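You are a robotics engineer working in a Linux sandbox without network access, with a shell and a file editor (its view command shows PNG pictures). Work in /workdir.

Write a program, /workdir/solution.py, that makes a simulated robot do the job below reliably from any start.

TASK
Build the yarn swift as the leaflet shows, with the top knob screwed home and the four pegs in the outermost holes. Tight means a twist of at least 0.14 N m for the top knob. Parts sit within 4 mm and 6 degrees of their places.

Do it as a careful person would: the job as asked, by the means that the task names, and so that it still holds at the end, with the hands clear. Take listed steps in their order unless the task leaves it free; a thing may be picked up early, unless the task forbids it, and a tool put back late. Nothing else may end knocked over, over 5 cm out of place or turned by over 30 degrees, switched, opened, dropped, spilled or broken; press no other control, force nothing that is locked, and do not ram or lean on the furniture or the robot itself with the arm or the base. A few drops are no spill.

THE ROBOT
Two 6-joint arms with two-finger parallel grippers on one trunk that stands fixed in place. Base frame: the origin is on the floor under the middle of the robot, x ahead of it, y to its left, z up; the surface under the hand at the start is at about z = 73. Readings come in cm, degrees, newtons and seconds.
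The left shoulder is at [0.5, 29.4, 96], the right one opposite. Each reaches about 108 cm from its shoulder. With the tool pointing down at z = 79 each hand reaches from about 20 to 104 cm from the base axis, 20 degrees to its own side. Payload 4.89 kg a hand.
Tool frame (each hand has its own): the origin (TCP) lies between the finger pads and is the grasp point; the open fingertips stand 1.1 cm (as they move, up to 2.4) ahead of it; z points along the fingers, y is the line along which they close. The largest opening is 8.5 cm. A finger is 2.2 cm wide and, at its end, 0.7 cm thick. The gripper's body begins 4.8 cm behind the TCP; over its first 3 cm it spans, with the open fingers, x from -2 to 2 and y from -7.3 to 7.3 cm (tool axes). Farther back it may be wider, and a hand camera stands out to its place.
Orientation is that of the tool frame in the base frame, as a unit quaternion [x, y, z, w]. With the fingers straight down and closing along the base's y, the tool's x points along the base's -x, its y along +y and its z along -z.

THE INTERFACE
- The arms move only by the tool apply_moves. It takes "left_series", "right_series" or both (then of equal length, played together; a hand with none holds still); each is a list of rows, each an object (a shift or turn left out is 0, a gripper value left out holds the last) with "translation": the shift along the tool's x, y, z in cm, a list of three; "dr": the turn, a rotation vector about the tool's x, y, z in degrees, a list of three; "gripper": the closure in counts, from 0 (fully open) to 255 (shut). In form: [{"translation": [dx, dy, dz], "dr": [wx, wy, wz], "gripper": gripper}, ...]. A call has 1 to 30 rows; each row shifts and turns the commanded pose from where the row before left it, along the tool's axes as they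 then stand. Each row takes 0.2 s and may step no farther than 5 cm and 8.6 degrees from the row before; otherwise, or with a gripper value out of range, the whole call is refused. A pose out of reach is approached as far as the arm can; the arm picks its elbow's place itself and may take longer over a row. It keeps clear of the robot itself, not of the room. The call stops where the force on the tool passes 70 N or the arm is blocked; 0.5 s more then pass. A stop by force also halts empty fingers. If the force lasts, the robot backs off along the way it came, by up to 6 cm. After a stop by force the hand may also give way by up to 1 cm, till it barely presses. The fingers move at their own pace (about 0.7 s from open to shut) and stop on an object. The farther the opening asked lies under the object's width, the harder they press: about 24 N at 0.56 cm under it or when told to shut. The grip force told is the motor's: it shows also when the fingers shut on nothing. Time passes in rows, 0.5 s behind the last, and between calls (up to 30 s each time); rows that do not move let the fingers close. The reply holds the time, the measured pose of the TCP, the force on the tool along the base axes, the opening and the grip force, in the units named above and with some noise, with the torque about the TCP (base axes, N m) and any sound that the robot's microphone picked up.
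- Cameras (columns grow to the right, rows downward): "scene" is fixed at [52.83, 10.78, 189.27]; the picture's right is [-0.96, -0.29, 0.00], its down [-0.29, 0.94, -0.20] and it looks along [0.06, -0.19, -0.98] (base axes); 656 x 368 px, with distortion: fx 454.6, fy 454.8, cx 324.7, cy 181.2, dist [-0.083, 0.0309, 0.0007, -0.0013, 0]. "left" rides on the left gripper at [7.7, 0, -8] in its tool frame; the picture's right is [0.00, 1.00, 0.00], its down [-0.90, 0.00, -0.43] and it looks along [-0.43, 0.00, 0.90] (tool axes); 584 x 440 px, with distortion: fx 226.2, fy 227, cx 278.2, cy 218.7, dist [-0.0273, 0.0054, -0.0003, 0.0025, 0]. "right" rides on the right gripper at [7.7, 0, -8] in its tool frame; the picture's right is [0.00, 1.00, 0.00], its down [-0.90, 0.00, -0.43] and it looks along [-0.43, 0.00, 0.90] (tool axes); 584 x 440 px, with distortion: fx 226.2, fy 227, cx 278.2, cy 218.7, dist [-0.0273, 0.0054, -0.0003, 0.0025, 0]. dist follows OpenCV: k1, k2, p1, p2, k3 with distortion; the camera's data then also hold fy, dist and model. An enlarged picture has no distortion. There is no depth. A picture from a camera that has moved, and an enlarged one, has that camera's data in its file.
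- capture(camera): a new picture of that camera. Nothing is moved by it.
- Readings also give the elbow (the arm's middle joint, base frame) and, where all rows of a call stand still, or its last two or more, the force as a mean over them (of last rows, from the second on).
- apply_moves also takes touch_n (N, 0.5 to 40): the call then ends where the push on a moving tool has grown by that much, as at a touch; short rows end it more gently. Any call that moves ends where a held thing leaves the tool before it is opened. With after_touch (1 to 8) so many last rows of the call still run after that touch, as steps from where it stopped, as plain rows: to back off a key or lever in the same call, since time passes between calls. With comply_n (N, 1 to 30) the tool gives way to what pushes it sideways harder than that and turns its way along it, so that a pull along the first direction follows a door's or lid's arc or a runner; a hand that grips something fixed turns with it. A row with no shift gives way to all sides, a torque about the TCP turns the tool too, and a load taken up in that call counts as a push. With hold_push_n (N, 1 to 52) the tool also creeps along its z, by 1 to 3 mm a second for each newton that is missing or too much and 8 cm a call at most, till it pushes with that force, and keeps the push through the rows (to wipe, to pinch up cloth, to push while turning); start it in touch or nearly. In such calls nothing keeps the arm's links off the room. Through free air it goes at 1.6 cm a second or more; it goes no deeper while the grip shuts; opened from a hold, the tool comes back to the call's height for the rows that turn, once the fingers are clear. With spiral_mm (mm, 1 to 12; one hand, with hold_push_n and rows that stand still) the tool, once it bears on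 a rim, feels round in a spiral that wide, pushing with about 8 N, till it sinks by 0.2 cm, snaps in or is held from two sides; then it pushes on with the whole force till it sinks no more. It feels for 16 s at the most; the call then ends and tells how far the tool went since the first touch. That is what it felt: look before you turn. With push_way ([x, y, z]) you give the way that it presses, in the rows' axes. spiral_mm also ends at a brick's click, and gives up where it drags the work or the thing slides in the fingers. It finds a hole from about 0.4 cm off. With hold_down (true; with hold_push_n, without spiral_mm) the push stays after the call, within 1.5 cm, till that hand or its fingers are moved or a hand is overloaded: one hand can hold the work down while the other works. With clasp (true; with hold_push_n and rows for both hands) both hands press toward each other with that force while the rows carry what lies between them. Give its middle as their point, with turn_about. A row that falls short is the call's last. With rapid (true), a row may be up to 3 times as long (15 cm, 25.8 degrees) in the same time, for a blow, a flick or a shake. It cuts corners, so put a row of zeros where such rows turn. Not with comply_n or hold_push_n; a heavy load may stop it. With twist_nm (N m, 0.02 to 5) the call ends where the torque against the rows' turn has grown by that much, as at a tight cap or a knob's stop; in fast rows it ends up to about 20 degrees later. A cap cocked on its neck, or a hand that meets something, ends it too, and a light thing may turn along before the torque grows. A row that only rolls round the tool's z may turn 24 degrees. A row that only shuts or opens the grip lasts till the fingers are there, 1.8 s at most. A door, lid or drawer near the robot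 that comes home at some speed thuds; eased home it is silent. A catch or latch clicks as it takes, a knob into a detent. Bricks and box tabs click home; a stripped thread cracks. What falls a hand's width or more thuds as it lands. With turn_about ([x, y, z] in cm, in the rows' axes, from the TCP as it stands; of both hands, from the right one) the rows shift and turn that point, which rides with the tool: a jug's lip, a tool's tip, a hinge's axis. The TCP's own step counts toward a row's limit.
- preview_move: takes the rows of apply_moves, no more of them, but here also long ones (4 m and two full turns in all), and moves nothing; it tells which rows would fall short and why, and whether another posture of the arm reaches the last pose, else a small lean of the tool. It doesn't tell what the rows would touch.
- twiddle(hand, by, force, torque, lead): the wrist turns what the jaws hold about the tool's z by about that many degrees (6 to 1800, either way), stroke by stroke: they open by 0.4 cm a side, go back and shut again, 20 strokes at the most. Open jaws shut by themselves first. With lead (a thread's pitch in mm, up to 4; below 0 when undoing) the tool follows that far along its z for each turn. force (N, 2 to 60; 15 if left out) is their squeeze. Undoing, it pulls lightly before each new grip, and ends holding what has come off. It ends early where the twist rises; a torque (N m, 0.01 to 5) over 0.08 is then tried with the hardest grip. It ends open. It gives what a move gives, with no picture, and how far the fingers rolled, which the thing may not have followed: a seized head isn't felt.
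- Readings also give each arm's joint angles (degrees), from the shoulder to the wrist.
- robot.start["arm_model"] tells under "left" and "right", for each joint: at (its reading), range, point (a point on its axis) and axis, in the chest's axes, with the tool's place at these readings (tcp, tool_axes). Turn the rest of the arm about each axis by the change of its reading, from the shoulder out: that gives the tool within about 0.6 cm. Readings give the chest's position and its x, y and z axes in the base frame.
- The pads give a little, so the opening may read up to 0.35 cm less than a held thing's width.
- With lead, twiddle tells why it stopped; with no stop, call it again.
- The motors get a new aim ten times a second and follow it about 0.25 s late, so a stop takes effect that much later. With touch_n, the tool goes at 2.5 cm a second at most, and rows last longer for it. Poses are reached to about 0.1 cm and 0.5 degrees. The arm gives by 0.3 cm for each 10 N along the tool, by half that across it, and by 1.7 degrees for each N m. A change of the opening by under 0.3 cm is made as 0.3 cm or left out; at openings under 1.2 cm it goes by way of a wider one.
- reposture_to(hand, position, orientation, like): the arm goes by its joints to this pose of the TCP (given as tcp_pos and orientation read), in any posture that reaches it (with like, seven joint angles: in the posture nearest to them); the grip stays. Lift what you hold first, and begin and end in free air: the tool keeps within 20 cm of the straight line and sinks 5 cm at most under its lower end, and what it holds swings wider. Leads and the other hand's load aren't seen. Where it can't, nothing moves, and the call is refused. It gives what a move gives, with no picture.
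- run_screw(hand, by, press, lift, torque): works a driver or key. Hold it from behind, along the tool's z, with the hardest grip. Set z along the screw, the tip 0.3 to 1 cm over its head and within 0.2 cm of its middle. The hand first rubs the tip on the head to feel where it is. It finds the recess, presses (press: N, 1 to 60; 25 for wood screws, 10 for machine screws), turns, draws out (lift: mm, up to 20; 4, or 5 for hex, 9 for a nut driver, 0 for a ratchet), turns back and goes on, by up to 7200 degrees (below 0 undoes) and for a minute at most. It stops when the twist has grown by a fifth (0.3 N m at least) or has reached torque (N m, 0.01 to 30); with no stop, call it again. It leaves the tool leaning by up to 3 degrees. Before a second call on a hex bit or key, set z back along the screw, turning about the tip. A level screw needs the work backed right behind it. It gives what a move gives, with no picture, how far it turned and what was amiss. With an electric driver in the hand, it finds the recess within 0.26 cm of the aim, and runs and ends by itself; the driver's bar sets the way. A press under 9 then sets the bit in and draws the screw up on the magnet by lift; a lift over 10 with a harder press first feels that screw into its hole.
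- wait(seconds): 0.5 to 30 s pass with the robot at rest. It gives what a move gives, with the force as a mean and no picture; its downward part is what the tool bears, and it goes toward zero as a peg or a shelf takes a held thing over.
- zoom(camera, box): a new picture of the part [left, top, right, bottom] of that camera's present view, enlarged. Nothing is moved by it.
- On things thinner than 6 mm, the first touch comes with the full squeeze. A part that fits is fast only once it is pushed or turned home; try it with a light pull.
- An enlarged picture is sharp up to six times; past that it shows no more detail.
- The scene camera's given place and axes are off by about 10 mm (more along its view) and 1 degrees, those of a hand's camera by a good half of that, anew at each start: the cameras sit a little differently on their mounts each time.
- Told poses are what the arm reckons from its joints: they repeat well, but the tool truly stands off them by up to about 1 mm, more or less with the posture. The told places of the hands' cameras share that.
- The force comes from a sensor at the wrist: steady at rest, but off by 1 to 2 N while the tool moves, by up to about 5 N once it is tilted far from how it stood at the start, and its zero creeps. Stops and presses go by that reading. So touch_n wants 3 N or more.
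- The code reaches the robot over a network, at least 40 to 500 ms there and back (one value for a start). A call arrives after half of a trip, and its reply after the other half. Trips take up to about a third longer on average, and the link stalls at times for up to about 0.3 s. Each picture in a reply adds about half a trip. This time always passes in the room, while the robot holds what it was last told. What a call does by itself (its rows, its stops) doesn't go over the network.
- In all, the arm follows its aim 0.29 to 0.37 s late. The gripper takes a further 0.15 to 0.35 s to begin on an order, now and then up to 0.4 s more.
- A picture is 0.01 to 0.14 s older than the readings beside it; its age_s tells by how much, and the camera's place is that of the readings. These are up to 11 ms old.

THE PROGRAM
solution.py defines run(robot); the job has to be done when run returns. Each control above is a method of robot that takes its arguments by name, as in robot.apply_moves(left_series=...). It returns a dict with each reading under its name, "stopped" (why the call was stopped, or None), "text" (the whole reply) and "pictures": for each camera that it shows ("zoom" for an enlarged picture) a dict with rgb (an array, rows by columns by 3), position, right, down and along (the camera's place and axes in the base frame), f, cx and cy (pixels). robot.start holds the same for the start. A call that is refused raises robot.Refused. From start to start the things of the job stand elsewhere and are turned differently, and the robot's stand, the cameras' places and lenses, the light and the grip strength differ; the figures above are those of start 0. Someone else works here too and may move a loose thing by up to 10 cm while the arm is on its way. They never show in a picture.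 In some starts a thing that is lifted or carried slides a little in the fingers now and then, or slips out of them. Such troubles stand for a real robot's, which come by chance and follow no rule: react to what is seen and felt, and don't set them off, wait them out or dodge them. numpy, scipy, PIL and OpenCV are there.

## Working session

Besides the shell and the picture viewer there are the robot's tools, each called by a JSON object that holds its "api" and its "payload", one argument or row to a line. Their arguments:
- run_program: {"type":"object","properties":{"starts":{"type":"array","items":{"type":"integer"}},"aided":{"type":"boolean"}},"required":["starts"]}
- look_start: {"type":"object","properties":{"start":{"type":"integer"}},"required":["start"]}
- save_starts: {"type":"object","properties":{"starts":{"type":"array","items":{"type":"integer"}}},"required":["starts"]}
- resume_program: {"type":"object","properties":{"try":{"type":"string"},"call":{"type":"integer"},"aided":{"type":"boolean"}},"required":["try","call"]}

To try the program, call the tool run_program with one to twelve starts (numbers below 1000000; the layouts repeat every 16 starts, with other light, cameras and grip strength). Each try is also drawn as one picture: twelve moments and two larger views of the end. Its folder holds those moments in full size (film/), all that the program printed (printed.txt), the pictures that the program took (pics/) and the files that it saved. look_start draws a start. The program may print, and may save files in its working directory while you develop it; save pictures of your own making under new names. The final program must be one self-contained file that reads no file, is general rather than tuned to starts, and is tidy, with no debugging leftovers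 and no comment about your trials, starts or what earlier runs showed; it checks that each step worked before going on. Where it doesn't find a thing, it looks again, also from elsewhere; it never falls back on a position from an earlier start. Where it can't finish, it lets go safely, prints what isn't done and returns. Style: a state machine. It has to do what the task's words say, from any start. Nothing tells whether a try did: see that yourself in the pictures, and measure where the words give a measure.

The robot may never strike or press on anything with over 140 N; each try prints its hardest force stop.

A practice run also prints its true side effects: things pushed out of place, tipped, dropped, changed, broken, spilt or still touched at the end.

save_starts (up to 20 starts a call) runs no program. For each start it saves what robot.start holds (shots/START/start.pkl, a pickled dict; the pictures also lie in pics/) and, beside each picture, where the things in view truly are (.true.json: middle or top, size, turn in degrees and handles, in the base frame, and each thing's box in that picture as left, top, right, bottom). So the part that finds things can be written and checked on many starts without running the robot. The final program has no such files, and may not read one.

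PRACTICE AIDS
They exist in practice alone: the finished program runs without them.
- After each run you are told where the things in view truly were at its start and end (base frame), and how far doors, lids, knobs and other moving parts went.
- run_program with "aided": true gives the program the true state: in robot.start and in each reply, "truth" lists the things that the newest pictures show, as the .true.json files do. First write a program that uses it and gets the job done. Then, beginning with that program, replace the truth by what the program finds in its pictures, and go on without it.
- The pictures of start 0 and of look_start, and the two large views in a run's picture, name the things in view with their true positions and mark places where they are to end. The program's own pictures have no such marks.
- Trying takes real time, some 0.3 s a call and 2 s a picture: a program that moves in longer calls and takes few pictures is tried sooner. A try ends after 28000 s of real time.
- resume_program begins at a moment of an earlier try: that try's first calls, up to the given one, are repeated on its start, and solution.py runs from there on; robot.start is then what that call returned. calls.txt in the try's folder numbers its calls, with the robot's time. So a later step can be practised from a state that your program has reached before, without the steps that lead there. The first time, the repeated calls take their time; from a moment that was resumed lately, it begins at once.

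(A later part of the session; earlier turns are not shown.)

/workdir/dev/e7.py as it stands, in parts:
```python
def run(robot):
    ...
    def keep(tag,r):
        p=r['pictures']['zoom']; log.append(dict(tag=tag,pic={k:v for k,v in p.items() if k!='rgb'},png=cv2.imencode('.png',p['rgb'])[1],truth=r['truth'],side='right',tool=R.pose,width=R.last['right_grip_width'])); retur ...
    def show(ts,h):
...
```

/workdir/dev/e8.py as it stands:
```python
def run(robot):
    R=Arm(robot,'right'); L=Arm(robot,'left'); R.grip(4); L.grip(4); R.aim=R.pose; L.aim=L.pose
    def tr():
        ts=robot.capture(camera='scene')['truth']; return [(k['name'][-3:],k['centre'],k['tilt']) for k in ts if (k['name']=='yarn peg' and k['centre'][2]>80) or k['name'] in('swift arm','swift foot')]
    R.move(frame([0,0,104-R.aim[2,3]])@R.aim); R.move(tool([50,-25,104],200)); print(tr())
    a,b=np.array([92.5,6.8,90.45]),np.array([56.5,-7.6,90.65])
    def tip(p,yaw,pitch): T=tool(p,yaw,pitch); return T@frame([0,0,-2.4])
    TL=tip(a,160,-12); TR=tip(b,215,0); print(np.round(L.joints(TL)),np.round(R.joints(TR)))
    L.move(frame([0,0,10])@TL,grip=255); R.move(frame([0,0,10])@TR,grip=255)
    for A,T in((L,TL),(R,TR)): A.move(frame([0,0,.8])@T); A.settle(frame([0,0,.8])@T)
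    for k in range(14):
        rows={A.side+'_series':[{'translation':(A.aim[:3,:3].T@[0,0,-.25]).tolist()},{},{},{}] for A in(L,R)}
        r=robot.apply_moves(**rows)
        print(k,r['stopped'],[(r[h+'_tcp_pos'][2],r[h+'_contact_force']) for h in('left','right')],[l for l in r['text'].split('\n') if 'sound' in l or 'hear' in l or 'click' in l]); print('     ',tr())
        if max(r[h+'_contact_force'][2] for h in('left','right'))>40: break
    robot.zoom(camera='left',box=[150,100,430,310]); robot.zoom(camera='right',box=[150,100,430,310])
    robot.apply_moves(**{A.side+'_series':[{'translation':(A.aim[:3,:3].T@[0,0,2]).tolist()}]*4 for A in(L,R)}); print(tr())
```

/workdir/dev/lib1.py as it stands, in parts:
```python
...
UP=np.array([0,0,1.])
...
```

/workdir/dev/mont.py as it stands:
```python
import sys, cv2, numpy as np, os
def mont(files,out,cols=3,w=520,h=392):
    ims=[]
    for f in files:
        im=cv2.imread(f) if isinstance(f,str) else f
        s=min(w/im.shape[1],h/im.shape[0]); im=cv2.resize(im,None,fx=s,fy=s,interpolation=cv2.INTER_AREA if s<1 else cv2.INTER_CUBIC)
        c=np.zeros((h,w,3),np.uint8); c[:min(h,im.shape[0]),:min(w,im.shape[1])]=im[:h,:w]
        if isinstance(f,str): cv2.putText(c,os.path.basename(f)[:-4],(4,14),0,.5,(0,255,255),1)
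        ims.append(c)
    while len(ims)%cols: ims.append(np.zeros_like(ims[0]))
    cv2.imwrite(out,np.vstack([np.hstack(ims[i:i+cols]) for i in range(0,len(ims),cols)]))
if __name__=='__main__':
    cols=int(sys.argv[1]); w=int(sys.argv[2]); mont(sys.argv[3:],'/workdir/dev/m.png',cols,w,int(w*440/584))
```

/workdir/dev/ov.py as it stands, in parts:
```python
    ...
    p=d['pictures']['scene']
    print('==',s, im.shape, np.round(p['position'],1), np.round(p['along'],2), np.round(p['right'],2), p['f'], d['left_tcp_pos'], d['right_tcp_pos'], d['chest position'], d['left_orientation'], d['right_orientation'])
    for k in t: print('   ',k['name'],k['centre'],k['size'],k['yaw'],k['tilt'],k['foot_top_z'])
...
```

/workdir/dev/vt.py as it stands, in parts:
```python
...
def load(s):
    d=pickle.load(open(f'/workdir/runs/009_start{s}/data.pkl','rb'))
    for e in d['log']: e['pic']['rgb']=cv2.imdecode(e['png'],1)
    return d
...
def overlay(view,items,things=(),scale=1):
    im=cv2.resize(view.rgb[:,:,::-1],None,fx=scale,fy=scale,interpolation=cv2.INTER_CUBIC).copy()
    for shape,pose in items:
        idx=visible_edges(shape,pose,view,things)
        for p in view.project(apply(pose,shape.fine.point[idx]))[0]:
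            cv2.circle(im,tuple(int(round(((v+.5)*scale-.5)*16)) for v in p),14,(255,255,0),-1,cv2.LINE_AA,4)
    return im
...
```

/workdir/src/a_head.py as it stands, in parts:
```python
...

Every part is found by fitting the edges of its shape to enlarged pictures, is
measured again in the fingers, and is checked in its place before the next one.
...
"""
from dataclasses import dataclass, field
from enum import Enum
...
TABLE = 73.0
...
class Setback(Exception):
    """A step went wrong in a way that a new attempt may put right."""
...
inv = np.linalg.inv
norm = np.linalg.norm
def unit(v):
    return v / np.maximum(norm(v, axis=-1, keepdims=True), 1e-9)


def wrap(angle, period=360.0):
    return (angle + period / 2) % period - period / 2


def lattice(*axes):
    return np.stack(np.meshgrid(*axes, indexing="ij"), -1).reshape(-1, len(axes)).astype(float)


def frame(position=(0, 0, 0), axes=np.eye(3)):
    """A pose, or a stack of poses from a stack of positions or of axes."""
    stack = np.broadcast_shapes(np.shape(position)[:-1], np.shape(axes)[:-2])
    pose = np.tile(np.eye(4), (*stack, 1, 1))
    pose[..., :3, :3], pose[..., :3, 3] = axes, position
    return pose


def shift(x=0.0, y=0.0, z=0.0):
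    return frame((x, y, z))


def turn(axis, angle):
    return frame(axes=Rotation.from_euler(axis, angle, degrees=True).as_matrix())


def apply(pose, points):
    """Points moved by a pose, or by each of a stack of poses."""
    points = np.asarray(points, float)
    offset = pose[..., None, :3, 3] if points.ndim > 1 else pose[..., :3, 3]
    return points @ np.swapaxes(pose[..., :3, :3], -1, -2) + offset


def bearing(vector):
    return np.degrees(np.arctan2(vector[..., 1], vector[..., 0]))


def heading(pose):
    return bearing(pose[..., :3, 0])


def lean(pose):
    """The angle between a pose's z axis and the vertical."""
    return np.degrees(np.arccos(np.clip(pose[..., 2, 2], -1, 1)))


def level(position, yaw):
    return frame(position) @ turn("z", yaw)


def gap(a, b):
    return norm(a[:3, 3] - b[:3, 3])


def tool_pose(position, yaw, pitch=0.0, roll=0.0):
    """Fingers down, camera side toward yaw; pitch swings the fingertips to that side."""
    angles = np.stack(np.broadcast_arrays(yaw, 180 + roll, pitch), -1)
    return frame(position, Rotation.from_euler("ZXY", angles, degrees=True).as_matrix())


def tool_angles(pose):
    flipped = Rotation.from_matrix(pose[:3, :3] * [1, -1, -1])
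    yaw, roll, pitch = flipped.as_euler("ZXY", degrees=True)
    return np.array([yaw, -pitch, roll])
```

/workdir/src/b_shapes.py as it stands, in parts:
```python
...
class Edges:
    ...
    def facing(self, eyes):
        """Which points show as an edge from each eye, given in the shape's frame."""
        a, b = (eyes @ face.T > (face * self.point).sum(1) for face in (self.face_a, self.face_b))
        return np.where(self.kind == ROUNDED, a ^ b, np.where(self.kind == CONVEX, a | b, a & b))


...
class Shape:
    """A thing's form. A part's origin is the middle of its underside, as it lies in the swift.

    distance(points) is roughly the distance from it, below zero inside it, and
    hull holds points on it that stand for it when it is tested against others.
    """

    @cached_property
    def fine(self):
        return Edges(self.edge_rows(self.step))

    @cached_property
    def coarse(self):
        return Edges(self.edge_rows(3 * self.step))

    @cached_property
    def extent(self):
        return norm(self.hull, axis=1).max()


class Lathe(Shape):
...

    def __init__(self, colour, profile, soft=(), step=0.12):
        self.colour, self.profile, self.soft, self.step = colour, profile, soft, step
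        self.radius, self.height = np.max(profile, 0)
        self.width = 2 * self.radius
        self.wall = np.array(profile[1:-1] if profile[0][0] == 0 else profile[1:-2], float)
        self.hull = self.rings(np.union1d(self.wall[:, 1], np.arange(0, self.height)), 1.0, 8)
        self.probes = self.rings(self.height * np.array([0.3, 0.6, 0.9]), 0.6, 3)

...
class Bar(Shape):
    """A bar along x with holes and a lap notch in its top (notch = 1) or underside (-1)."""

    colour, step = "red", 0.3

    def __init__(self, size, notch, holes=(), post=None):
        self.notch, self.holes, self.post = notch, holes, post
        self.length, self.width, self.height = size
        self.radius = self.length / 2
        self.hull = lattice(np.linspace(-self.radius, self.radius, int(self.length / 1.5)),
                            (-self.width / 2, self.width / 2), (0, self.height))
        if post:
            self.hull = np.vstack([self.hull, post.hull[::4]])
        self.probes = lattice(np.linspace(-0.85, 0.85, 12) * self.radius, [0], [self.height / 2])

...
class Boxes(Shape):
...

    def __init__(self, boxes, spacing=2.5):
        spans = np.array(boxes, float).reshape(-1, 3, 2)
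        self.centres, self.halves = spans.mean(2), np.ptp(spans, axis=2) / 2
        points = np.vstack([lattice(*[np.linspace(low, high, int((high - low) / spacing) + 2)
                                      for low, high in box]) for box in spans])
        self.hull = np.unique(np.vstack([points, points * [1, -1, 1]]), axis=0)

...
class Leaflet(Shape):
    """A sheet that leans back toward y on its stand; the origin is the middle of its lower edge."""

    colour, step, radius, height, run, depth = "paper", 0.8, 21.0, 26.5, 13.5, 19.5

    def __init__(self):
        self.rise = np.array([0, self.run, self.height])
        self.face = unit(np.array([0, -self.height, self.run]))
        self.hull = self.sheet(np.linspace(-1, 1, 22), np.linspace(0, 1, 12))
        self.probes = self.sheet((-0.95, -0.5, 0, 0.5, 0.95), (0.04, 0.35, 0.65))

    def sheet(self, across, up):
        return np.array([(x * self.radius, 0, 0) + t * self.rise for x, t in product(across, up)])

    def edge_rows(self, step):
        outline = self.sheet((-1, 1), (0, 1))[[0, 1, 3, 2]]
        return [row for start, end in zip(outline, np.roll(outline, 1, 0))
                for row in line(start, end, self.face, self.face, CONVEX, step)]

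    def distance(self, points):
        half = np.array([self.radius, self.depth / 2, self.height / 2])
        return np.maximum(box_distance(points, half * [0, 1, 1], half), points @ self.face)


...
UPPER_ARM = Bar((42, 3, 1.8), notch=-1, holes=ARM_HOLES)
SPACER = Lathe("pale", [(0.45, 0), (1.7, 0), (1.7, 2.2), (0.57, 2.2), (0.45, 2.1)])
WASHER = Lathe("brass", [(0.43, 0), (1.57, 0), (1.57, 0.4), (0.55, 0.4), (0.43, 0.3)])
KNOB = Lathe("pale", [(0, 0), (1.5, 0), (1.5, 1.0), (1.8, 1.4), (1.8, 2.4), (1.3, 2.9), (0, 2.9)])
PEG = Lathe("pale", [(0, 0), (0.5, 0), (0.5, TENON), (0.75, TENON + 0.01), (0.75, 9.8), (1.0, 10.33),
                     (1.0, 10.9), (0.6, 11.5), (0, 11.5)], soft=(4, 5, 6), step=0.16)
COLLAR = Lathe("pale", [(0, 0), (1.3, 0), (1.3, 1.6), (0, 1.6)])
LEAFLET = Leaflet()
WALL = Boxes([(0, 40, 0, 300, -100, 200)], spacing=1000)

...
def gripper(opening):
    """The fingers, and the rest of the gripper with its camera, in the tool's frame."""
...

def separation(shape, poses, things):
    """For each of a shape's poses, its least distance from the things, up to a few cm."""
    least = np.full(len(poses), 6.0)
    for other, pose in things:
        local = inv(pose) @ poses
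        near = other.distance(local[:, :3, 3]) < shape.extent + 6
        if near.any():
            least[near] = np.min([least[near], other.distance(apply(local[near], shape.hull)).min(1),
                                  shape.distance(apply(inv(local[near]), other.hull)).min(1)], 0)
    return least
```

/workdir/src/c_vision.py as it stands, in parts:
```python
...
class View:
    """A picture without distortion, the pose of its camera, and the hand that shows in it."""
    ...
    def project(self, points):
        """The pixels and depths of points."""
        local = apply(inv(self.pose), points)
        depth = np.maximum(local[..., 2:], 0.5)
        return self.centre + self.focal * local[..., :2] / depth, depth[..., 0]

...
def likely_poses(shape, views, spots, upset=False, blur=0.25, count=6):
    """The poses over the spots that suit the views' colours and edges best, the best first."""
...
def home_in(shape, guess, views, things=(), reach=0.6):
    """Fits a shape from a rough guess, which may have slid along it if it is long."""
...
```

```bash
cd /workdir && cat > dev/t11.py <<'E'
exec(open('/workdir/dev/vt.py').read())
SH={'cross foot':(CROSS,FOOT),'spacer':(SPACER,KNOB),'top knob':(KNOB,SPACER),'brass washer':(WASHER,SPACER),'yarn peg':(PEG,),'swift arm':(LOWER_ARM,UPPER_ARM)}
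def central(r):
    m=np.concatenate([m[np.abs(o[:,0])<2.6] for o,m in r.marks]); return m.sum()/(len(m)+5)
ims=[]
for s in [int(a) for a in sys.argv[1:]]:
    d=load(s); out=[]
    for name,shapes in SH.items():
      al=[e for e in d['log'] if e['tag']==name]
      for es in (al[:2],al[2:4]):
        if len(es)<2 or (s,es[0]['side']) not in M: continue
        views=[View(e['pic'],M[s,e['side']]) for e in es for e in [e]]
        ts=[t for t in es[0]['truth'] if t['name']==name]
        if not ts: continue
        k=min(ts,key=lambda t:norm(views[0].project(np.array(t['centre']))[0]-views[0].size/2)); c=np.array(k['centre']); o=name.split()[-1][:3]+'(t%d) '%k['tilt']
        for shape in shapes:
            bar=isinstance(shape,Bar); st=1 if bar else .4
            spots=lattice(np.arange(-2,2.1,st)+c[0]+.13,np.arange(-2,2.1,st)+c[1]-.17,(73,73.8,74.6))
            gs=likely_poses(shape,views,spots,upset=False,blur=.5 if bar else .25,count=1)
            if shape in(KNOB,SPACER): gs+=likely_poses(shape,views,spots,upset=True,count=1)
            rs=[home_in(shape,g,views) for g in gs]
            if not rs: o+='none '; continue
            r=max(rs,key=lambda r:r.quality); m=apply(r.pose,shape.height/2*UP)
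            o+='q%.2f '%r.quality+('c%.2f '%central(r) if bar else '')
            if shape is shapes[0]: o+='e%.2f l%.0f '%(norm(m-c),lean(r.pose))
        out.append(o)
    print(s,'| '.join(out))
E
(OMP_NUM_THREADS=1 python3 dev/t11.py 0 1 2 3 4 5 > dev/o_a.txt & OMP_NUM_THREADS=1 python3 dev/t11.py 6 8 12 13 14 15 > dev/o_b.txt; wait); cat dev/o_a.txt dev/o_b.txt
```

```text
0 foo(t0) q0.77 c0.74 e0.10 l0 q0.50 c0.31 | spa(t0) q0.76 e0.07 l180 q0.37 | kno(t0) q0.82 e0.12 l1 q0.43 | was(t0) q0.78 e0.07 l2 q0.37 | peg(t0) q0.74 e0.13 l0 | arm(t0) q0.64 c0.58 e0.17 l0 q0.61 c0.36 | arm(t180) q0.63 c0.43 e0.10 l0 q0.69 c0.66 
1 arm(t0) q0.60 c0.52 e0.11 l1 q0.58 c0.31 | arm(t180) q0.56 c0.40 e0.08 l0 q0.62 c0.61 
2 arm(t0) q0.66 c0.59 e0.06 l2 q0.65 c0.43 | arm(t180) q0.58 c0.43 e0.14 l1 q0.64 c0.64 
3 foo(t0) q0.73 c0.65 e0.05 l1 q0.52 c0.30 | spa(t0) q0.87 e0.06 l180 q0.38 | kno(t0) q0.83 e0.12 l0 q0.42 | was(t0) q0.78 e0.03 l1 q0.37 | peg(t0) q0.68 e0.27 l0 | arm(t3) q0.68 c0.61 e0.13 l4 q0.50 c0.51 | arm(t180) q0.62 c0.43 e0.10 l2 q0.69 c0.71 
4 foo(t0) q0.70 c0.67 e0.09 l1 q0.50 c0.34 | spa(t0) q0.81 e0.08 l0 q0.35 | kno(t0) q0.86 e0.06 l0 q0.35 | was(t0) q0.80 e0.05 l2 q0.38 | peg(t0) q0.77 e0.12 l0 | arm(t0) q0.69 c0.63 e0.15 l0 q0.66 c0.38 | arm(t180) q0.61 c0.39 e0.07 l0 q0.67 c0.66 
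5 foo(t0) q0.67 c0.55 e0.12 l2 q0.47 c0.26 | spa(t23) q0.78 e0.20 l23 q0.31 | kno(t0) q0.75 e0.13 l0 q0.42 | was(t0) q0.77 e0.11 l1 q0.33 | peg(t0) q0.66 e0.34 l0 | arm(t0) q0.68 c0.62 e0.14 l2 q0.66 c0.43 | arm(t180) q0.62 c0.47 e0.28 l1 q0.68 c0.72 
6 foo(t0) q0.66 c0.62 e0.05 l1 q0.49 c0.33 | spa(t0) q0.85 e0.05 l180 q0.41 | kno(t22) q0.40 e0.08 l168 q0.41 | was(t0) q0.79 e0.04 l1 q0.40 | peg(t0) q0.70 e0.21 l0 | arm(t0) q0.63 c0.56 e0.10 l1 q0.62 c0.43 | arm(t180) q0.60 c0.42 e0.09 l2 q0.67 c0.64 
8 foo(t0) q0.67 c0.64 e0.15 l1 q0.48 c0.30 | spa(t20) q0.82 e0.05 l20 q0.39 | kno(t76) q0.23 e0.29 l10 q0.26 | was(t0) q0.79 e0.10 l1 q0.40 | peg(t0) q0.73 e0.27 l0 | arm(t0) q0.73 c0.63 e0.14 l0 q0.71 c0.36 | arm(t180) q0.64 c0.36 e0.19 l0 q0.72 c0.66 
12 foo(t3) q0.73 c0.71 e0.11 l3 q0.51 c0.34 | spa(t0) q0.88 e0.17 l180 q0.40 | kno(t0) q0.80 e0.06 l0 q0.43 | was(t0) q0.78 e0.13 l4 q0.43 | peg(t0) q0.73 e0.11 l0 | arm(t0) q0.57 c0.54 e0.02 l0 q0.56 c0.43 | arm(t180) q0.57 c0.43 e0.12 l1 q0.61 c0.56 
13 arm(t0) q0.69 c0.59 e0.03 l0 q0.69 c0.51 | arm(t180) q0.65 c0.50 e0.08 l1 q0.70 c0.62 
14 foo(t6) q0.79 c0.67 e0.17 l6 q0.54 c0.30 | spa(t26) q0.79 e0.08 l25 q0.31 | kno(t0) q0.82 e0.15 l0 q0.48 | was(t0) q0.81 e0.14 l2 q0.46 | peg(t0) q0.77 e0.28 l0 | arm(t0) q0.62 c0.58 e0.16 l0 q0.60 c0.38 | arm(t180) q0.58 c0.41 e0.10 l0 q0.63 c0.63 
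15 foo(t0) q0.75 c0.71 e0.09 l0 q0.48 c0.29 | spa(t0) q0.82 e0.09 l180 q0.36 | kno(t0) q0.81 e0.14 l0 q0.43 | was(t0) q0.77 e0.13 l2 q0.40 | peg(t0) q0.80 e0.24 l0 | arm(t0) q0.66 c0.60 e0.08 l2 q0.67 c0.56 | arm(t180) q0.60 c0.48 e0.07 l2 q0.65 c0.64 
```

```bash
cd /workdir && cat > dev/t12.py <<'E'
exec(open('/workdir/dev/vt.py').read())
ims=[]
for s,name,shape in ((8,'top knob',KNOB),(6,'top knob',KNOB),(5,'yarn peg',PEG),(3,'yarn peg',PEG)):
    d=load(s); es=[e for e in d['log'] if e['tag']==name]
    views=[View(e['pic'],M[s,e['side']]) for e in es]
    ts=[t for t in es[0]['truth'] if t['name']==name]
    k=min(ts,key=lambda t:norm(views[0].project(np.array(t['centre']))[0]-views[0].size/2)); c=np.array(k['centre'])
    rs=[fit(shape,level(c,y)@turn('y',k['tilt'])@shift(z=-shape.height/2),views,reach=.4) for y in (range(0,360,30) if k['tilt'] else [0])]
    r=max(rs,key=lambda r:r.quality); print(s,name,k['centre'],k['foot_top_z'],apply(r.pose,shape.height/2*UP)-c,r.quality,lean(r.pose),sorted(round(r.quality,2) for r in rs))
    ims+=[overlay(v,[(shape,r.pose)]) for v in views]
mont(ims,'/workdir/dev/m.png',4,490,370)
E
python3 dev/t12.py
```

```text
8 top knob [54.9, -41.1, 74.8] [71.9, 77.6] [-0.   -0.06  0.04] 0.7876638997588357 75.46884281176082 [np.float64(0.13), np.float64(0.16), np.float64(0.19), np.float64(0.19), np.float64(0.2), np.float64(0.21), np.float64(0.23), np.float64(0.24), np.float64(0.24), np.float64(0.25), np.float64(0.79), np.float64(0.79)]
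6 top knob [55.5, -31.8, 74.9] [72.7, 77.1] [-0.02  0.05  0.02] 0.7606869387678796 21.631404132423828 [np.float64(0.26), np.float64(0.26), np.float64(0.27), np.float64(0.29), np.float64(0.3), np.float64(0.31), np.float64(0.31), np.float64(0.33), np.float64(0.37), np.float64(0.76), np.float64(0.76), np.float64(0.76)]
5 yarn peg [34.3, -2.7, 79.7] [74.0, 85.5] [-0.05  0.05  0.33] 0.6652113229816238 0.07664630990450809 [np.float64(0.67)]
3 yarn peg [33.6, -4.9, 79.7] [74.0, 85.5] [-0.03  0.09  0.25] 0.6797545713783648 0.22426772627137498 [np.float64(0.68)]
```

View /workdir/dev/m.png

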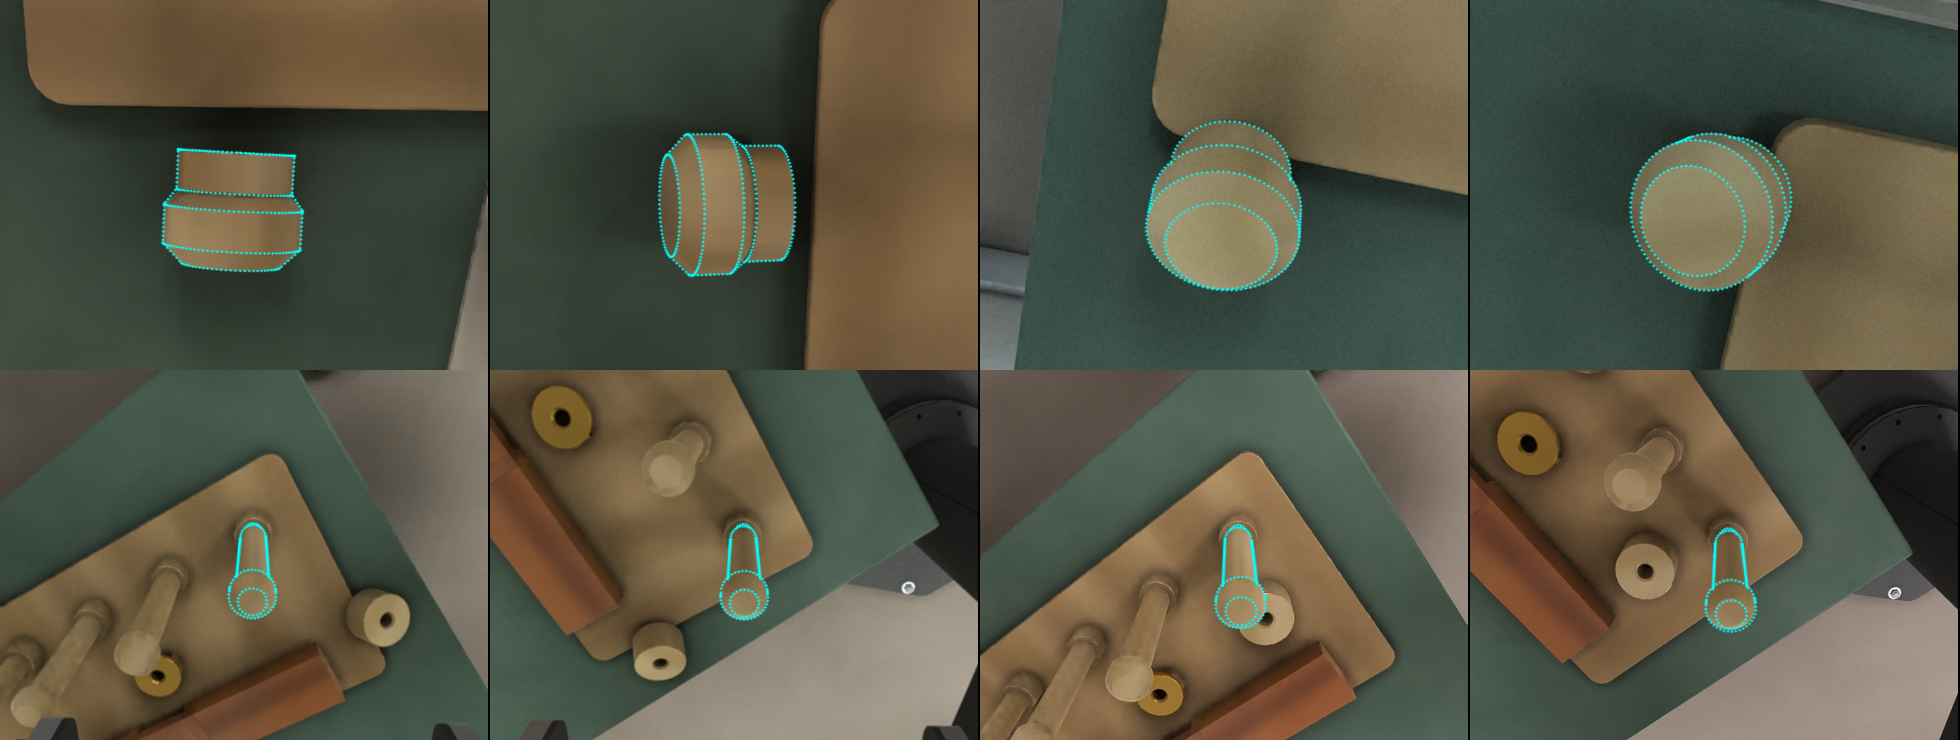

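```bash
cd /workdir && cat > src/c_vision.py <<'E'
# ---------------------------------------------------------------- pictures

GREEN = (-0.19, 0.16)


class View:
    """A picture without distortion, the pose of its camera, and the grippers that show in it."""

    def __init__(self, picture, mount=np.eye(4), blockers=()):
        axes = np.column_stack([picture[name] for name in ("right", "down", "along")])
        self.pose = frame(picture["position"], Rotation.from_matrix(axes).as_matrix()) @ mount
        self.focal = picture["f"]
        self.centre = np.array([picture["cx"], picture["cy"]])
        self.size = np.array(picture["rgb"].shape[1::-1])
        self.blockers = list(blockers)
        self.tones = np.log(cv2.GaussianBlur(picture["rgb"].astype(np.float32), (0, 0), 0.9) + 12)

    def remounted(self, correction):
        view = copy(self)
        view.pose = self.pose @ correction
        return view

    def project(self, points):
        """The pixels and depths of points."""
        local = apply(inv(self.pose), points)
        depth = np.maximum(local[..., 2:], 0.5)
        return self.centre + self.focal * local[..., :2] / depth, depth[..., 0]

    def shows(self, pixels, margin=4):
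        return ((pixels > margin) & (pixels < self.size - 1 - margin)).all(-1)

    def sample(self, image, pixels):
        whole = np.clip(np.rint(pixels), 0, self.size - 1).astype(int)
        return image[whole[..., 1], whole[..., 0]]

    def edge_pixels(self, points, ways):
        """Where points on edges appear, the edges' normals there, and the cm per pixel."""
        pixels, depth = self.project(points)
        along = unit(self.project(points + 0.01 * ways)[0] - pixels)
        return pixels, along[..., ::-1] * [1, -1], depth / self.focal

    def hides(self, points, things):
        """Which points lie behind one of the things or behind a gripper."""
        rays = self.pose[:3, 3] - points
        lengths, ways = norm(rays, axis=1) - 3, unit(rays)
        hidden = np.zeros(len(points), bool)
        for limit, group in ((-0.03, things), (0.1, self.blockers)):
            for shape, pose in group:
                starts, local_ways = apply(inv(pose), points), ways @ pose[:3, :3]
                index = np.flatnonzero(~hidden)
                travel = np.full(len(index), 0.15)
                for _ in range(24):
                    distance = shape.distance(starts[index] + local_ways[index] * travel[:, None])
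                    hidden[index[distance < limit]] = True
                    travel = travel + np.maximum(distance, 0.2)
                    going = (distance >= limit) & (travel < lengths[index])
                    index, travel = index[going], travel[going]
                    if len(index) == 0:
                        break
        return hidden

    @cached_property
    def colours(self):
        """A mask for each colour, judged against the table's green to undo the colour cast."""
        hue = -np.diff(self.tones, axis=2)
        table = hue[(hue[..., 1] - hue[..., 0] > 0.22) & (hue[..., 0] < -0.04) & (hue[..., 1] > 0)]
        red, yellow = np.moveaxis(hue - (np.median(table, 0) if len(table) > 2000 else GREEN), 2, 0)
        return {"green": (red < 0.09) & (np.abs(yellow) < 0.11),
                "red": red > 0.44,
                "pale": (red > 0.2) & (red < 0.52) & (yellow > 0.05) & (yellow < 0.4),
                "brass": (red > 0.2) & (yellow > 0.33),
                "paper": (red > 0.1) & (red < 0.3) & (yellow < 0.05)}

    def has(self, colour, points, unseen=False):
        """Which points appear in that colour; those outside the picture count as unseen says."""
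        pixels = self.project(points)[0]
        return np.where(self.shows(pixels), self.sample(self.colours[colour], pixels), unseen)

    @cached_property
    def crisp_edges(self):
        """Per pixel, the doubled direction of a sharp edge; soft shadows count for little."""
        dx, dy = (cv2.Sobel(self.tones, -1, *order, scale=1 / 8) for order in ((1, 0), (0, 1)))
        strength = np.sqrt((dx * dx + dy * dy).sum(2))
        scale = strength ** 2 + (1.5 * cv2.blur(strength, (13, 13))) ** 2 + 0.012 ** 2
        return np.dstack([(dx * dx - dy * dy).sum(2) / scale, 2 * (dx * dy).sum(2) / scale])

    def nearest_edges(self, pixels, normals, reach):
        """The offset along each normal, in pixels, of the likeliest edge, and its clearness."""
        offsets = np.arange(-int(reach) - 7, int(reach) + 8)
        across = pixels[:, None] + normals[:, None] * offsets[:, None]
        along = (normals[:, ::-1] * [1, -1])[:, None]
        profile = np.mean([cv2.remap(self.tones, (across + k * along).astype(np.float32), None,
                                     cv2.INTER_LINEAR, borderMode=cv2.BORDER_REPLICATE)
                           for k in (-3, -1.5, 0, 1.5, 3)], 0)
        slope = norm(np.gradient(profile, axis=1), axis=2)
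        ridge = slope - cv2.blur(slope, (11, 1))
        before, here, after = slope[:, 5:-7], slope[:, 6:-6], slope[:, 7:-5]
        clear = np.maximum(ridge[:, 6:-6] - 0.002, 0) * (here >= before) * (here > after)
        clear /= clear + 0.006
        best = np.argmax(clear * np.exp(-(offsets[6:-6] / reach) ** 2), 1)
        before, here, after, clear = (v[np.arange(len(best)), best] for v in (before, here, after, clear))
        nudge = 0.5 * (before - after) / np.minimum(before - 2 * here + after, -1e-6)
        return offsets[6:-6][best] + np.clip(nudge, -0.5, 0.5), clear


# ---------------------------------------------------------------- fitting shapes to pictures

# How far a guess may be off, along and about the shape's own axes.
FREE = (2.0, 2.0, 2.0, 20.0, 20.0, 20.0)
FLAT = (2.0, 2.0, 0.5, 0.1, 0.1, 20.0)
ROCKING = (2.0, 2.0, 0.5, 1.0, 3.0, 10.0)
PINCHED = (1.0, 0.3, 1.0, 0.5, 10.0, 0.5)
GOOD = 0.5


@dataclass
class Fit:
    """A shape's pose; marks tells for each view which edge points were sought and how they matched."""
    shape: Shape
    pose: np.ndarray
    mount: np.ndarray = field(default_factory=frame)
    marks: list = field(default_factory=list)

    def match(self, within=np.inf):
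        matches = np.concatenate([[]] + [match[np.abs(own[:, 0]) < within] for own, match in self.marks])
        return matches.sum() / (len(matches) + 10)

    @property
    def quality(self):
        return self.match()

    @property
    def likeness(self):
        """The quality, with weight on the middle, where one bar differs from its mate."""
        return (self.match() + self.match(2.6)) / 2


def small_move(step):
    return frame(step[:3], Rotation.from_rotvec(step[3:]).as_matrix())


def visible_edges(shape, pose, view, things):
    edges = shape.fine
    index = np.flatnonzero(edges.facing(apply(inv(pose), view.pose[:3, 3])))
    index = index[view.shows(view.project(apply(pose, edges.point[index]))[0])]
    return index[~view.hides(apply(pose, edges.point[index]), [(shape, pose), *things])]


def fit(shape, guess, views, things=(), spread=FREE, reach=0.4, calibrate=False):
    """Moves a shape from a guess until its edges lie on those of the views.

    Edges are sought as far as reach at first, and the things may hide some.
    With calibrate, the views' common camera mount is corrected as well.
    """
    middle = shift(z=shape.height / 2)
    stiffness = 1 / np.square([*spread[:3], *np.radians(spread[3:]),
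                               *[1.0 if calibrate else 1e-5] * 3, *[0.02 if calibrate else 1e-6] * 3])
    result, total = Fit(shape, guess), np.zeros(12)
    for round_, shrink in enumerate((1, 1, 0.7, 0.5, 0.35, 0.25, 0.15, 0.1, 0.0, 0.0)):
        if round_ % 3 == 0:
            indices = [visible_edges(shape, result.pose, view, things) for view in views]
        matrix, target = np.diag(stiffness), -stiffness * total
        result.marks = []
        for view, index in zip(views, indices):
            if len(index) == 0:
                continue
            own = shape.fine.point[index]
            points = apply(result.pose, own)
            pixels, normals, size = view.edge_pixels(points, shape.fine.way[index] @ result.pose[:3, :3].T)
            span = max(reach * shrink / np.median(size), 0.05 / np.median(size), 2.5)
            offset, clear = view.nearest_edges(pixels, normals, span)
            local = apply(inv(view.pose), points)
            slope = np.column_stack([normals, -(normals * local[:, :2]).sum(1) / local[:, 2]])
            own_slope = slope @ view.pose[:3, :3].T @ result.pose[:3, :3]
            jacobian = np.hstack([own_slope, np.cross(own - middle[:3, 3], own_slope),
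                                  -slope, -np.cross(local, slope)])
            weight = clear / (1 + (2.5 * offset / span) ** 2) / (0.03 + size) ** 2
            weight *= min(1, 80 / len(index))
            matrix += jacobian.T @ (weight[:, None] * jacobian)
            target += jacobian.T @ (weight * offset * size)
            result.marks.append((own, clear * np.exp(-0.5 * (offset / (0.7 + 0.02 / size)) ** 2)))
        step = np.linalg.solve(matrix, target)
        total += step
        result.pose = result.pose @ middle @ small_move(step[:6]) @ inv(middle)
        if calibrate:
            result.mount = result.mount @ small_move(step[6:])
            views = [view.remounted(small_move(step[6:])) for view in views]
    return result


def best_fit(fits):
    return max(fits, key=lambda result: result.likeness, default=Fit(None, None))


# ---------------------------------------------------------------- finding shapes in pictures

SURFACES = TABLE + np.array([0.0, 0.8, 1.6])


def edge_scores(shape, poses, view, blur):
    """For each pose, how well the view's edges, blurred by so many cm, follow the shape's."""
    edges = shape.coarse
    sigma = max(1.0, blur * view.focal / np.median(view.project(poses[:, :3, 3])[1]))
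    evidence = cv2.GaussianBlur(view.crisp_edges, (0, 0), min(sigma, 30)) * sigma
    scores = []
    for chunk in np.array_split(poses, len(poses) // 1500 + 1):
        eyes = np.einsum("nji,nj->ni", chunk[:, :3, :3], view.pose[:3, 3] - chunk[:, :3, 3])
        owner, index = np.nonzero(edges.facing(eyes))
        axes = chunk[owner, :3, :3]
        points = np.einsum("nij,nj->ni", axes, edges.point[index]) + chunk[owner, :3, 3]
        pixels, normals, _ = view.edge_pixels(points, np.einsum("nij,nj->ni", axes, edges.way[index]))
        (nx, ny), (a, b) = normals.T, view.sample(evidence, pixels).T
        value = np.minimum(a * (nx * nx - ny * ny) + b * 2 * nx * ny, 0.8) * view.shows(pixels)
        scores.append(np.bincount(owner, value, len(chunk)) / (np.bincount(owner, None, len(chunk)) + 1))
    return np.concatenate(scores)


def stances(shape, upset):
    """The ways in which a shape may rest on a surface; with upset, those after a fall as well."""
    def around(count, angle=360):
        return turn("z", np.linspace(0, angle, count, endpoint=False))

    def tipped(angle, height):
        return shift(z=height) @ turn("y", angle) @ shift(z=-shape.height / 2)

    if shape is LEAFLET:
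        return around(90)
    if isinstance(shape, Bar):
        return around(60, 180)
    ways = [around(1)]
    if upset and shape is PEG:
        ways += [around(60) @ tipped(88, 0.85)]
    elif upset:
        ways += [around(8) @ tipped(22, shape.height / 2 + 0.3), around(16) @ tipped(80, shape.radius)]
    if upset and shape is KNOB:
        ways += [around(1) @ tipped(180, shape.height / 2)]
    return np.vstack(ways)


def spots_around(centre, radius, step, heights=SURFACES):
    offsets = np.arange(-radius, radius + 1e-6, step)
    return lattice(centre[0] + offsets, centre[1] + offsets, heights)


def likely_poses(shape, views, spots, count, upset=False, apart=True):
    """The poses over the spots that suit the views' colours and edges best, the best first.

    They differ in place or, if they need not lie apart, in stance.
    """
    ways, poses = stances(shape, upset), []
    for way in ways:
        probes = spots[:, None] + apply(way, shape.probes)
        agreed = np.all([view.has(shape.colour, probes, True).mean(1) > 0.6 for view in views], 0)
        seen = sum(view.has(shape.colour, probes[agreed]).mean(1) for view in views) > 0.6
        poses.append(frame(spots[agreed][seen]) @ way)
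    poses = np.vstack(poses)
    if len(poses) == 0:
        return []
    scores = sum(edge_scores(shape, poses, view, shape.blur) for view in views)
    middles, axes = apply(poses, shape.height / 2 * UP), poses[:, :3, 2]
    best = []
    while len(best) < count and scores.max() > 0:
        index = np.argmax(scores)
        best.append(poses[index])
        near = norm(middles - middles[index], axis=1) < min(shape.radius, 3.0) + 0.7
        scores[near & (apart | (axes @ axes[index] > 0.95))] = 0
    return best


def home_in(shape, guess, views, things=(), reach=0.6):
    """Fits a shape from a rough guess, which may have slid along it if it is long."""
    pose = fit(shape, guess, views, things, reach=reach).pose
    if shape.extent > 5:
        along = UP if shape is PEG else np.array([1.0, 0.0, 0.0])
        poses = pose @ frame(np.outer(np.arange(-6, 6, 0.15), along))
        pose = poses[np.argmax(sum(edge_scores(shape, poses, view, 0.12) for view in views))]
    return fit(shape, pose, views, things, reach=reach / 2)


E
cat > src/d_hand.py <<'E'
# ---------------------------------------------------------------- the robot

CAMERA = frame((7.7, 0, -8), np.array([[0, 1, 0], [-0.9022, 0, -0.4313], [-0.4313, 0, 0.9022]]).T)
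UPPER_LINK, FORE_LINK, WRIST_OFFSET, WRIST_LINK, TOOL_LINK = 42.5, 39.2, 13.39, 10.0, 24.2
TOOL_BALLS = np.array([(0, 0, -1), (0, 0, -7), (0, 0, -15), (8, 0, -10)], float)
BALL_RADII = np.array([4.0, 7.0, 5.0, 3.0] + [6.0] * 14)


class Link:
    """The robot and its latest readings."""

    def __init__(self, robot):
        self.robot, self.readings = robot, robot.start

    def call(self, control, **arguments):
        try:
            reply = getattr(self.robot, control)(**arguments)
        except self.robot.Refused as refusal:
            raise Setback(f"{control} was refused: {refusal}") from refusal
        if "left_tcp_pos" in reply:
            self.readings = reply
        return reply

    def zoom(self, camera, box=None):
        height, width = self.robot.start["pictures"][camera]["rgb"].shape[:2]
        return self.call("zoom", camera=camera, box=box or [0, 0, width, height])["pictures"]["zoom"]


@dataclass
class Posture:
    """An arm's swing about its base, elbow bend and tool roll, and the balls that cover it."""
    swing: np.ndarray
    bend: np.ndarray
    roll: np.ndarray
    balls: np.ndarray

    @property
    def possible(self):
        return (self.bend > 14) & (self.bend < 158) & (np.abs(self.roll) < 172)


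class Hand:
    """One arm with its gripper and camera; hold is the pose of its part in the tool's frame."""

    def __init__(self, link, side):
        self.link, self.side = link, side
        self.inward = 1 if side == "right" else -1
        self.base = np.array(link.readings["chest position"]) + (6, -42 * self.inward, 0)
        self.rest = tool_pose(self.base + (30, -6 * self.inward, 12), 180)
        self.mount, self.calibrated = frame(), False
        self.part = self.hold = None

    def reading(self, name):
        return np.array(self.link.readings[f"{self.side}_{name}"])

    @property
    def pose(self):
        return frame(self.reading("tcp_pos"), Rotation.from_quat(self.reading("orientation")).as_matrix())

    @property
    def opening(self):
        return round(float(self.reading("grip_width")), 1)

    def span(self, points):
        return norm((points - self.base)[..., :2], axis=-1)

    def posture(self, poses):
        along, across = poses[:, :3, 2], poses[:, :3, 0]
        wrist = poses[:, :3, 3] - TOOL_LINK * along
        aside = np.arcsin(np.minimum(WRIST_OFFSET / self.span(wrist), 1))
        swing = np.radians(bearing(wrist - self.base)) - self.inward * aside
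        out = np.column_stack([np.cos(swing), np.sin(swing), 0 * swing])
        offset = self.inward * WRIST_OFFSET * np.cross(UP, out)
        back = unit(np.cross(np.cross(UP, out), along))
        joint = wrist + WRIST_LINK * back
        reach = joint - offset - self.base
        cosine = ((reach ** 2).sum(1) - UPPER_LINK ** 2 - FORE_LINK ** 2) / (2 * UPPER_LINK * FORE_LINK)
        bend = np.arccos(np.clip(cosine, -1, 1))
        lift = (np.arctan2((reach * out).sum(1), reach[:, 2])
                - np.arctan2(FORE_LINK * np.sin(bend), UPPER_LINK + FORE_LINK * np.cos(bend)))
        elbow = self.base + UPPER_LINK * (np.sin(lift)[:, None] * out + np.cos(lift)[:, None] * UP)
        roll = np.arctan2((np.cross(back, across) * along).sum(1), (back * across).sum(1))
        balls = [apply(poses, TOOL_BALLS), np.stack([wrist, joint, joint - offset / 2], 1),
                 np.linspace(joint - offset, elbow, 6, axis=1),
                 np.linspace(elbow + offset, self.base + offset, 5, axis=1)]
        return Posture(*np.degrees([swing, bend, roll]), np.concatenate(balls, 1))

    def path(self, start, end, step=4.0):
        """Poses along a straight line, turning the way round that the last joint allows."""
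        ends = self.posture(np.array([start, end]))
        angles = tool_angles(start)
        change = tool_angles(end) - angles
        allowed = np.diff(ends.swing - ends.roll)[0]
        change[0] = allowed + wrap(change[0] - allowed)
        count = int(max(1, np.ceil(gap(start, end) / step), np.ceil(np.abs(change).sum() / 8)))
        share = np.arange(1, count + 1)[:, None] / count
        return tool_pose(start[:3, 3] + share * (end - start)[:3, 3], *(angles + share * change).T)

    def rows(self, path):
        steps = inv(np.array([self.pose, *path[:-1]])) @ path
        return [{"translation": step[:3, 3].tolist(),
                 "dr": Rotation.from_matrix(step[:3, :3]).as_rotvec(degrees=True).tolist()}
                for step in steps]

    def play(self, rows, **options):
        """Runs rows and tells whether a touch ended them; any other stop is a setback."""
        for first in range(0, len(rows), 30):
            series = {f"{self.side}_series": rows[first:first + 30]}
            stopped = self.link.call("apply_moves", **series, **options)["stopped"]
            self.track_part()
            if stopped and not options:
                raise Setback(f"the {self.side} hand was {stopped}")
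            if stopped:
                return True
        return False

    def track_part(self):
        """Keeps the held part's pose up to date and notices when it has left the fingers."""
        part = self.part
        if part is None:
            return
        part.pose = self.pose @ self.hold
        if self.opening < part.shape.width - 0.7:
            self.part = None
            part.lose()
            raise Setback(f"the {part.name} slipped out of the fingers")

    def follow(self, path):
        self.play(self.rows(path) + [{}] * 2)

    def move(self, target, step=2.0):
        self.follow(self.path(self.pose, target, step))

    def settle(self, target):
        """Goes to a pose close by and takes up what is left of the error."""
        self.move(target, 1.0)
        for _ in range(3):
            if gap(self.pose, target) > 0.035:
                self.move(target)

    def feel(self, target, step=0.5, force=5.0):
        """Goes slowly toward a pose and tells whether a touch came first."""
        return self.play(self.rows(self.path(self.pose, target, step)), touch_n=force)

    def rise(self, height, step=2.0):
        self.move(shift(z=height) @ self.pose, step)

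    def grip(self, opening):
        self.play([{"gripper": int(np.clip((8.53 - opening) / 0.0335, 0, 255))}, {}, {}])

    def release(self, opening):
        self.part = None
        self.grip(opening)

    def solids(self):
        return [(shape, self.pose) for shape in gripper(self.opening)]

    def box_around(self, point, half):
        """The part of the camera's picture that reaches half cm above and below a point."""
        lens = self.link.robot.start["pictures"][self.side]
        size = np.array(lens["rgb"].shape[1::-1])
        local = apply(inv(self.pose @ CAMERA @ self.mount), point)
        scale = lens["f"] / max(local[2], 1.0)
        extent = size * np.clip(2 * half * scale / size[1], 1 / 6, 1)
        corner = np.clip((lens["cx"], lens["cy"]) + scale * local[:2] - extent / 2, 0, size - extent)
        return [int(value) for value in (*corner, *(corner + extent))]


E
python3 - <<'E'
import re
p='/workdir/src/b_shapes.py'; s=open(p).read()
s=s.replace('''    """

    @cached_property
    def fine(self):''','''    """

    berth = 0.0

    @cached_property
    def fine(self):''')
s=s.replace('''    hull holds points on it that stand for it when it is tested against others.
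''','''    hull holds points on it that stand for it when it is tested against others,
    which are to keep its berth. probes are points that show in its colour, step
    spaces its edge points, and blur is the slack with which it is first sought.
    The fingers take it at the height waist, with their tips depth beyond that.
''')
s=s.replace('''    def __init__(self, colour, profile, soft=(), step=0.12):
        self.colour, self.profile, self.soft, self.step = colour, profile, soft, step
''','''    blur = 0.25

    def __init__(self, colour, profile, grip=(0, 0), soft=(), step=0.12):
        self.colour, self.profile, self.soft, self.step = colour, profile, soft, step
        self.waist, self.depth = grip
''')
s=s.replace('''    colour, step = "red", 0.3
''','''    colour, step, blur, depth = "red", 0.3, 0.5, 1.1
''').replace('''        self.radius = self.length / 2
''','''        self.radius, self.waist = self.length / 2, self.height - 0.5
''')
s=s.replace('''    colour, step, radius, height, run, depth = "paper", 0.8, 21.0, 26.5, 13.5, 19.5
''','''    colour, step, blur, berth = "paper", 0.8, 1.5, 3.0
    radius, height, run, stand = 21.0, 26.5, 13.5, 19.5
''').replace("self.depth / 2, self.height / 2])","self.stand / 2, self.height / 2])")
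s=s.replace('''    def __init__(self, boxes, spacing=2.5):
''','''    def __init__(self, boxes, spacing=2.5, berth=0.0):
        self.berth = berth
''')
s=s.replace("spacing=1000)","spacing=1000, berth=3.0)")
s=s.replace("(0.57, 2.2), (0.45, 2.1)])","(0.57, 2.2), (0.45, 2.1)], (1.4, 0.9))").replace("(0.55, 0.4), (0.43, 0.3)])","(0.55, 0.4), (0.43, 0.3)], (0.2, 0.32))")
s=s.replace("(1.3, 2.9), (0, 2.9)])","(1.3, 2.9), (0, 2.9)],\n             (1.9, 0.9))").replace("(0, 11.5)], soft=(4, 5, 6)","(0, 11.5)], (10.6, 1.6), soft=(4, 5, 6)")
s=s.replace("(1.3, 0), (1.3, 1.6), (0, 1.6)","(1.05, 0), (1.05, 1.5), (0, 1.5)")
i=s.index('def separation')
s=s[:i]+'''def separation(shape, poses, things):
    """For each of a shape's poses, its least distance from the things, up to a few cm."""
    least = np.full(len(poses), 5.0)
    for other, pose in things:
        local = inv(pose) @ poses
        near = other.distance(local[:, :3, 3]) < shape.extent + other.berth + 5
        if near.any():
            distance = np.minimum(other.distance(apply(local[near], shape.hull)).min(1),
                                  shape.distance(apply(inv(local[near]), other.hull)).min(1))
            least[near] = np.minimum(least[near], distance - other.berth)
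    return least


def lowest(shape, poses):
    return apply(poses, shape.hull)[..., 2].min(-1)


'''
open(p,'w').write(s)
p='/workdir/src/a_head.py'; s=open(p).read()
s=s.replace("from dataclasses import","from copy import copy\nfrom dataclasses import")
s=s.replace('''def gap(a, b):''','''def levelled(pose):
    return level(pose[:3, 3], heading(pose))


def gap(a, b):''')
open(p,'w').write(s)
E
```

```text
(no output)
```

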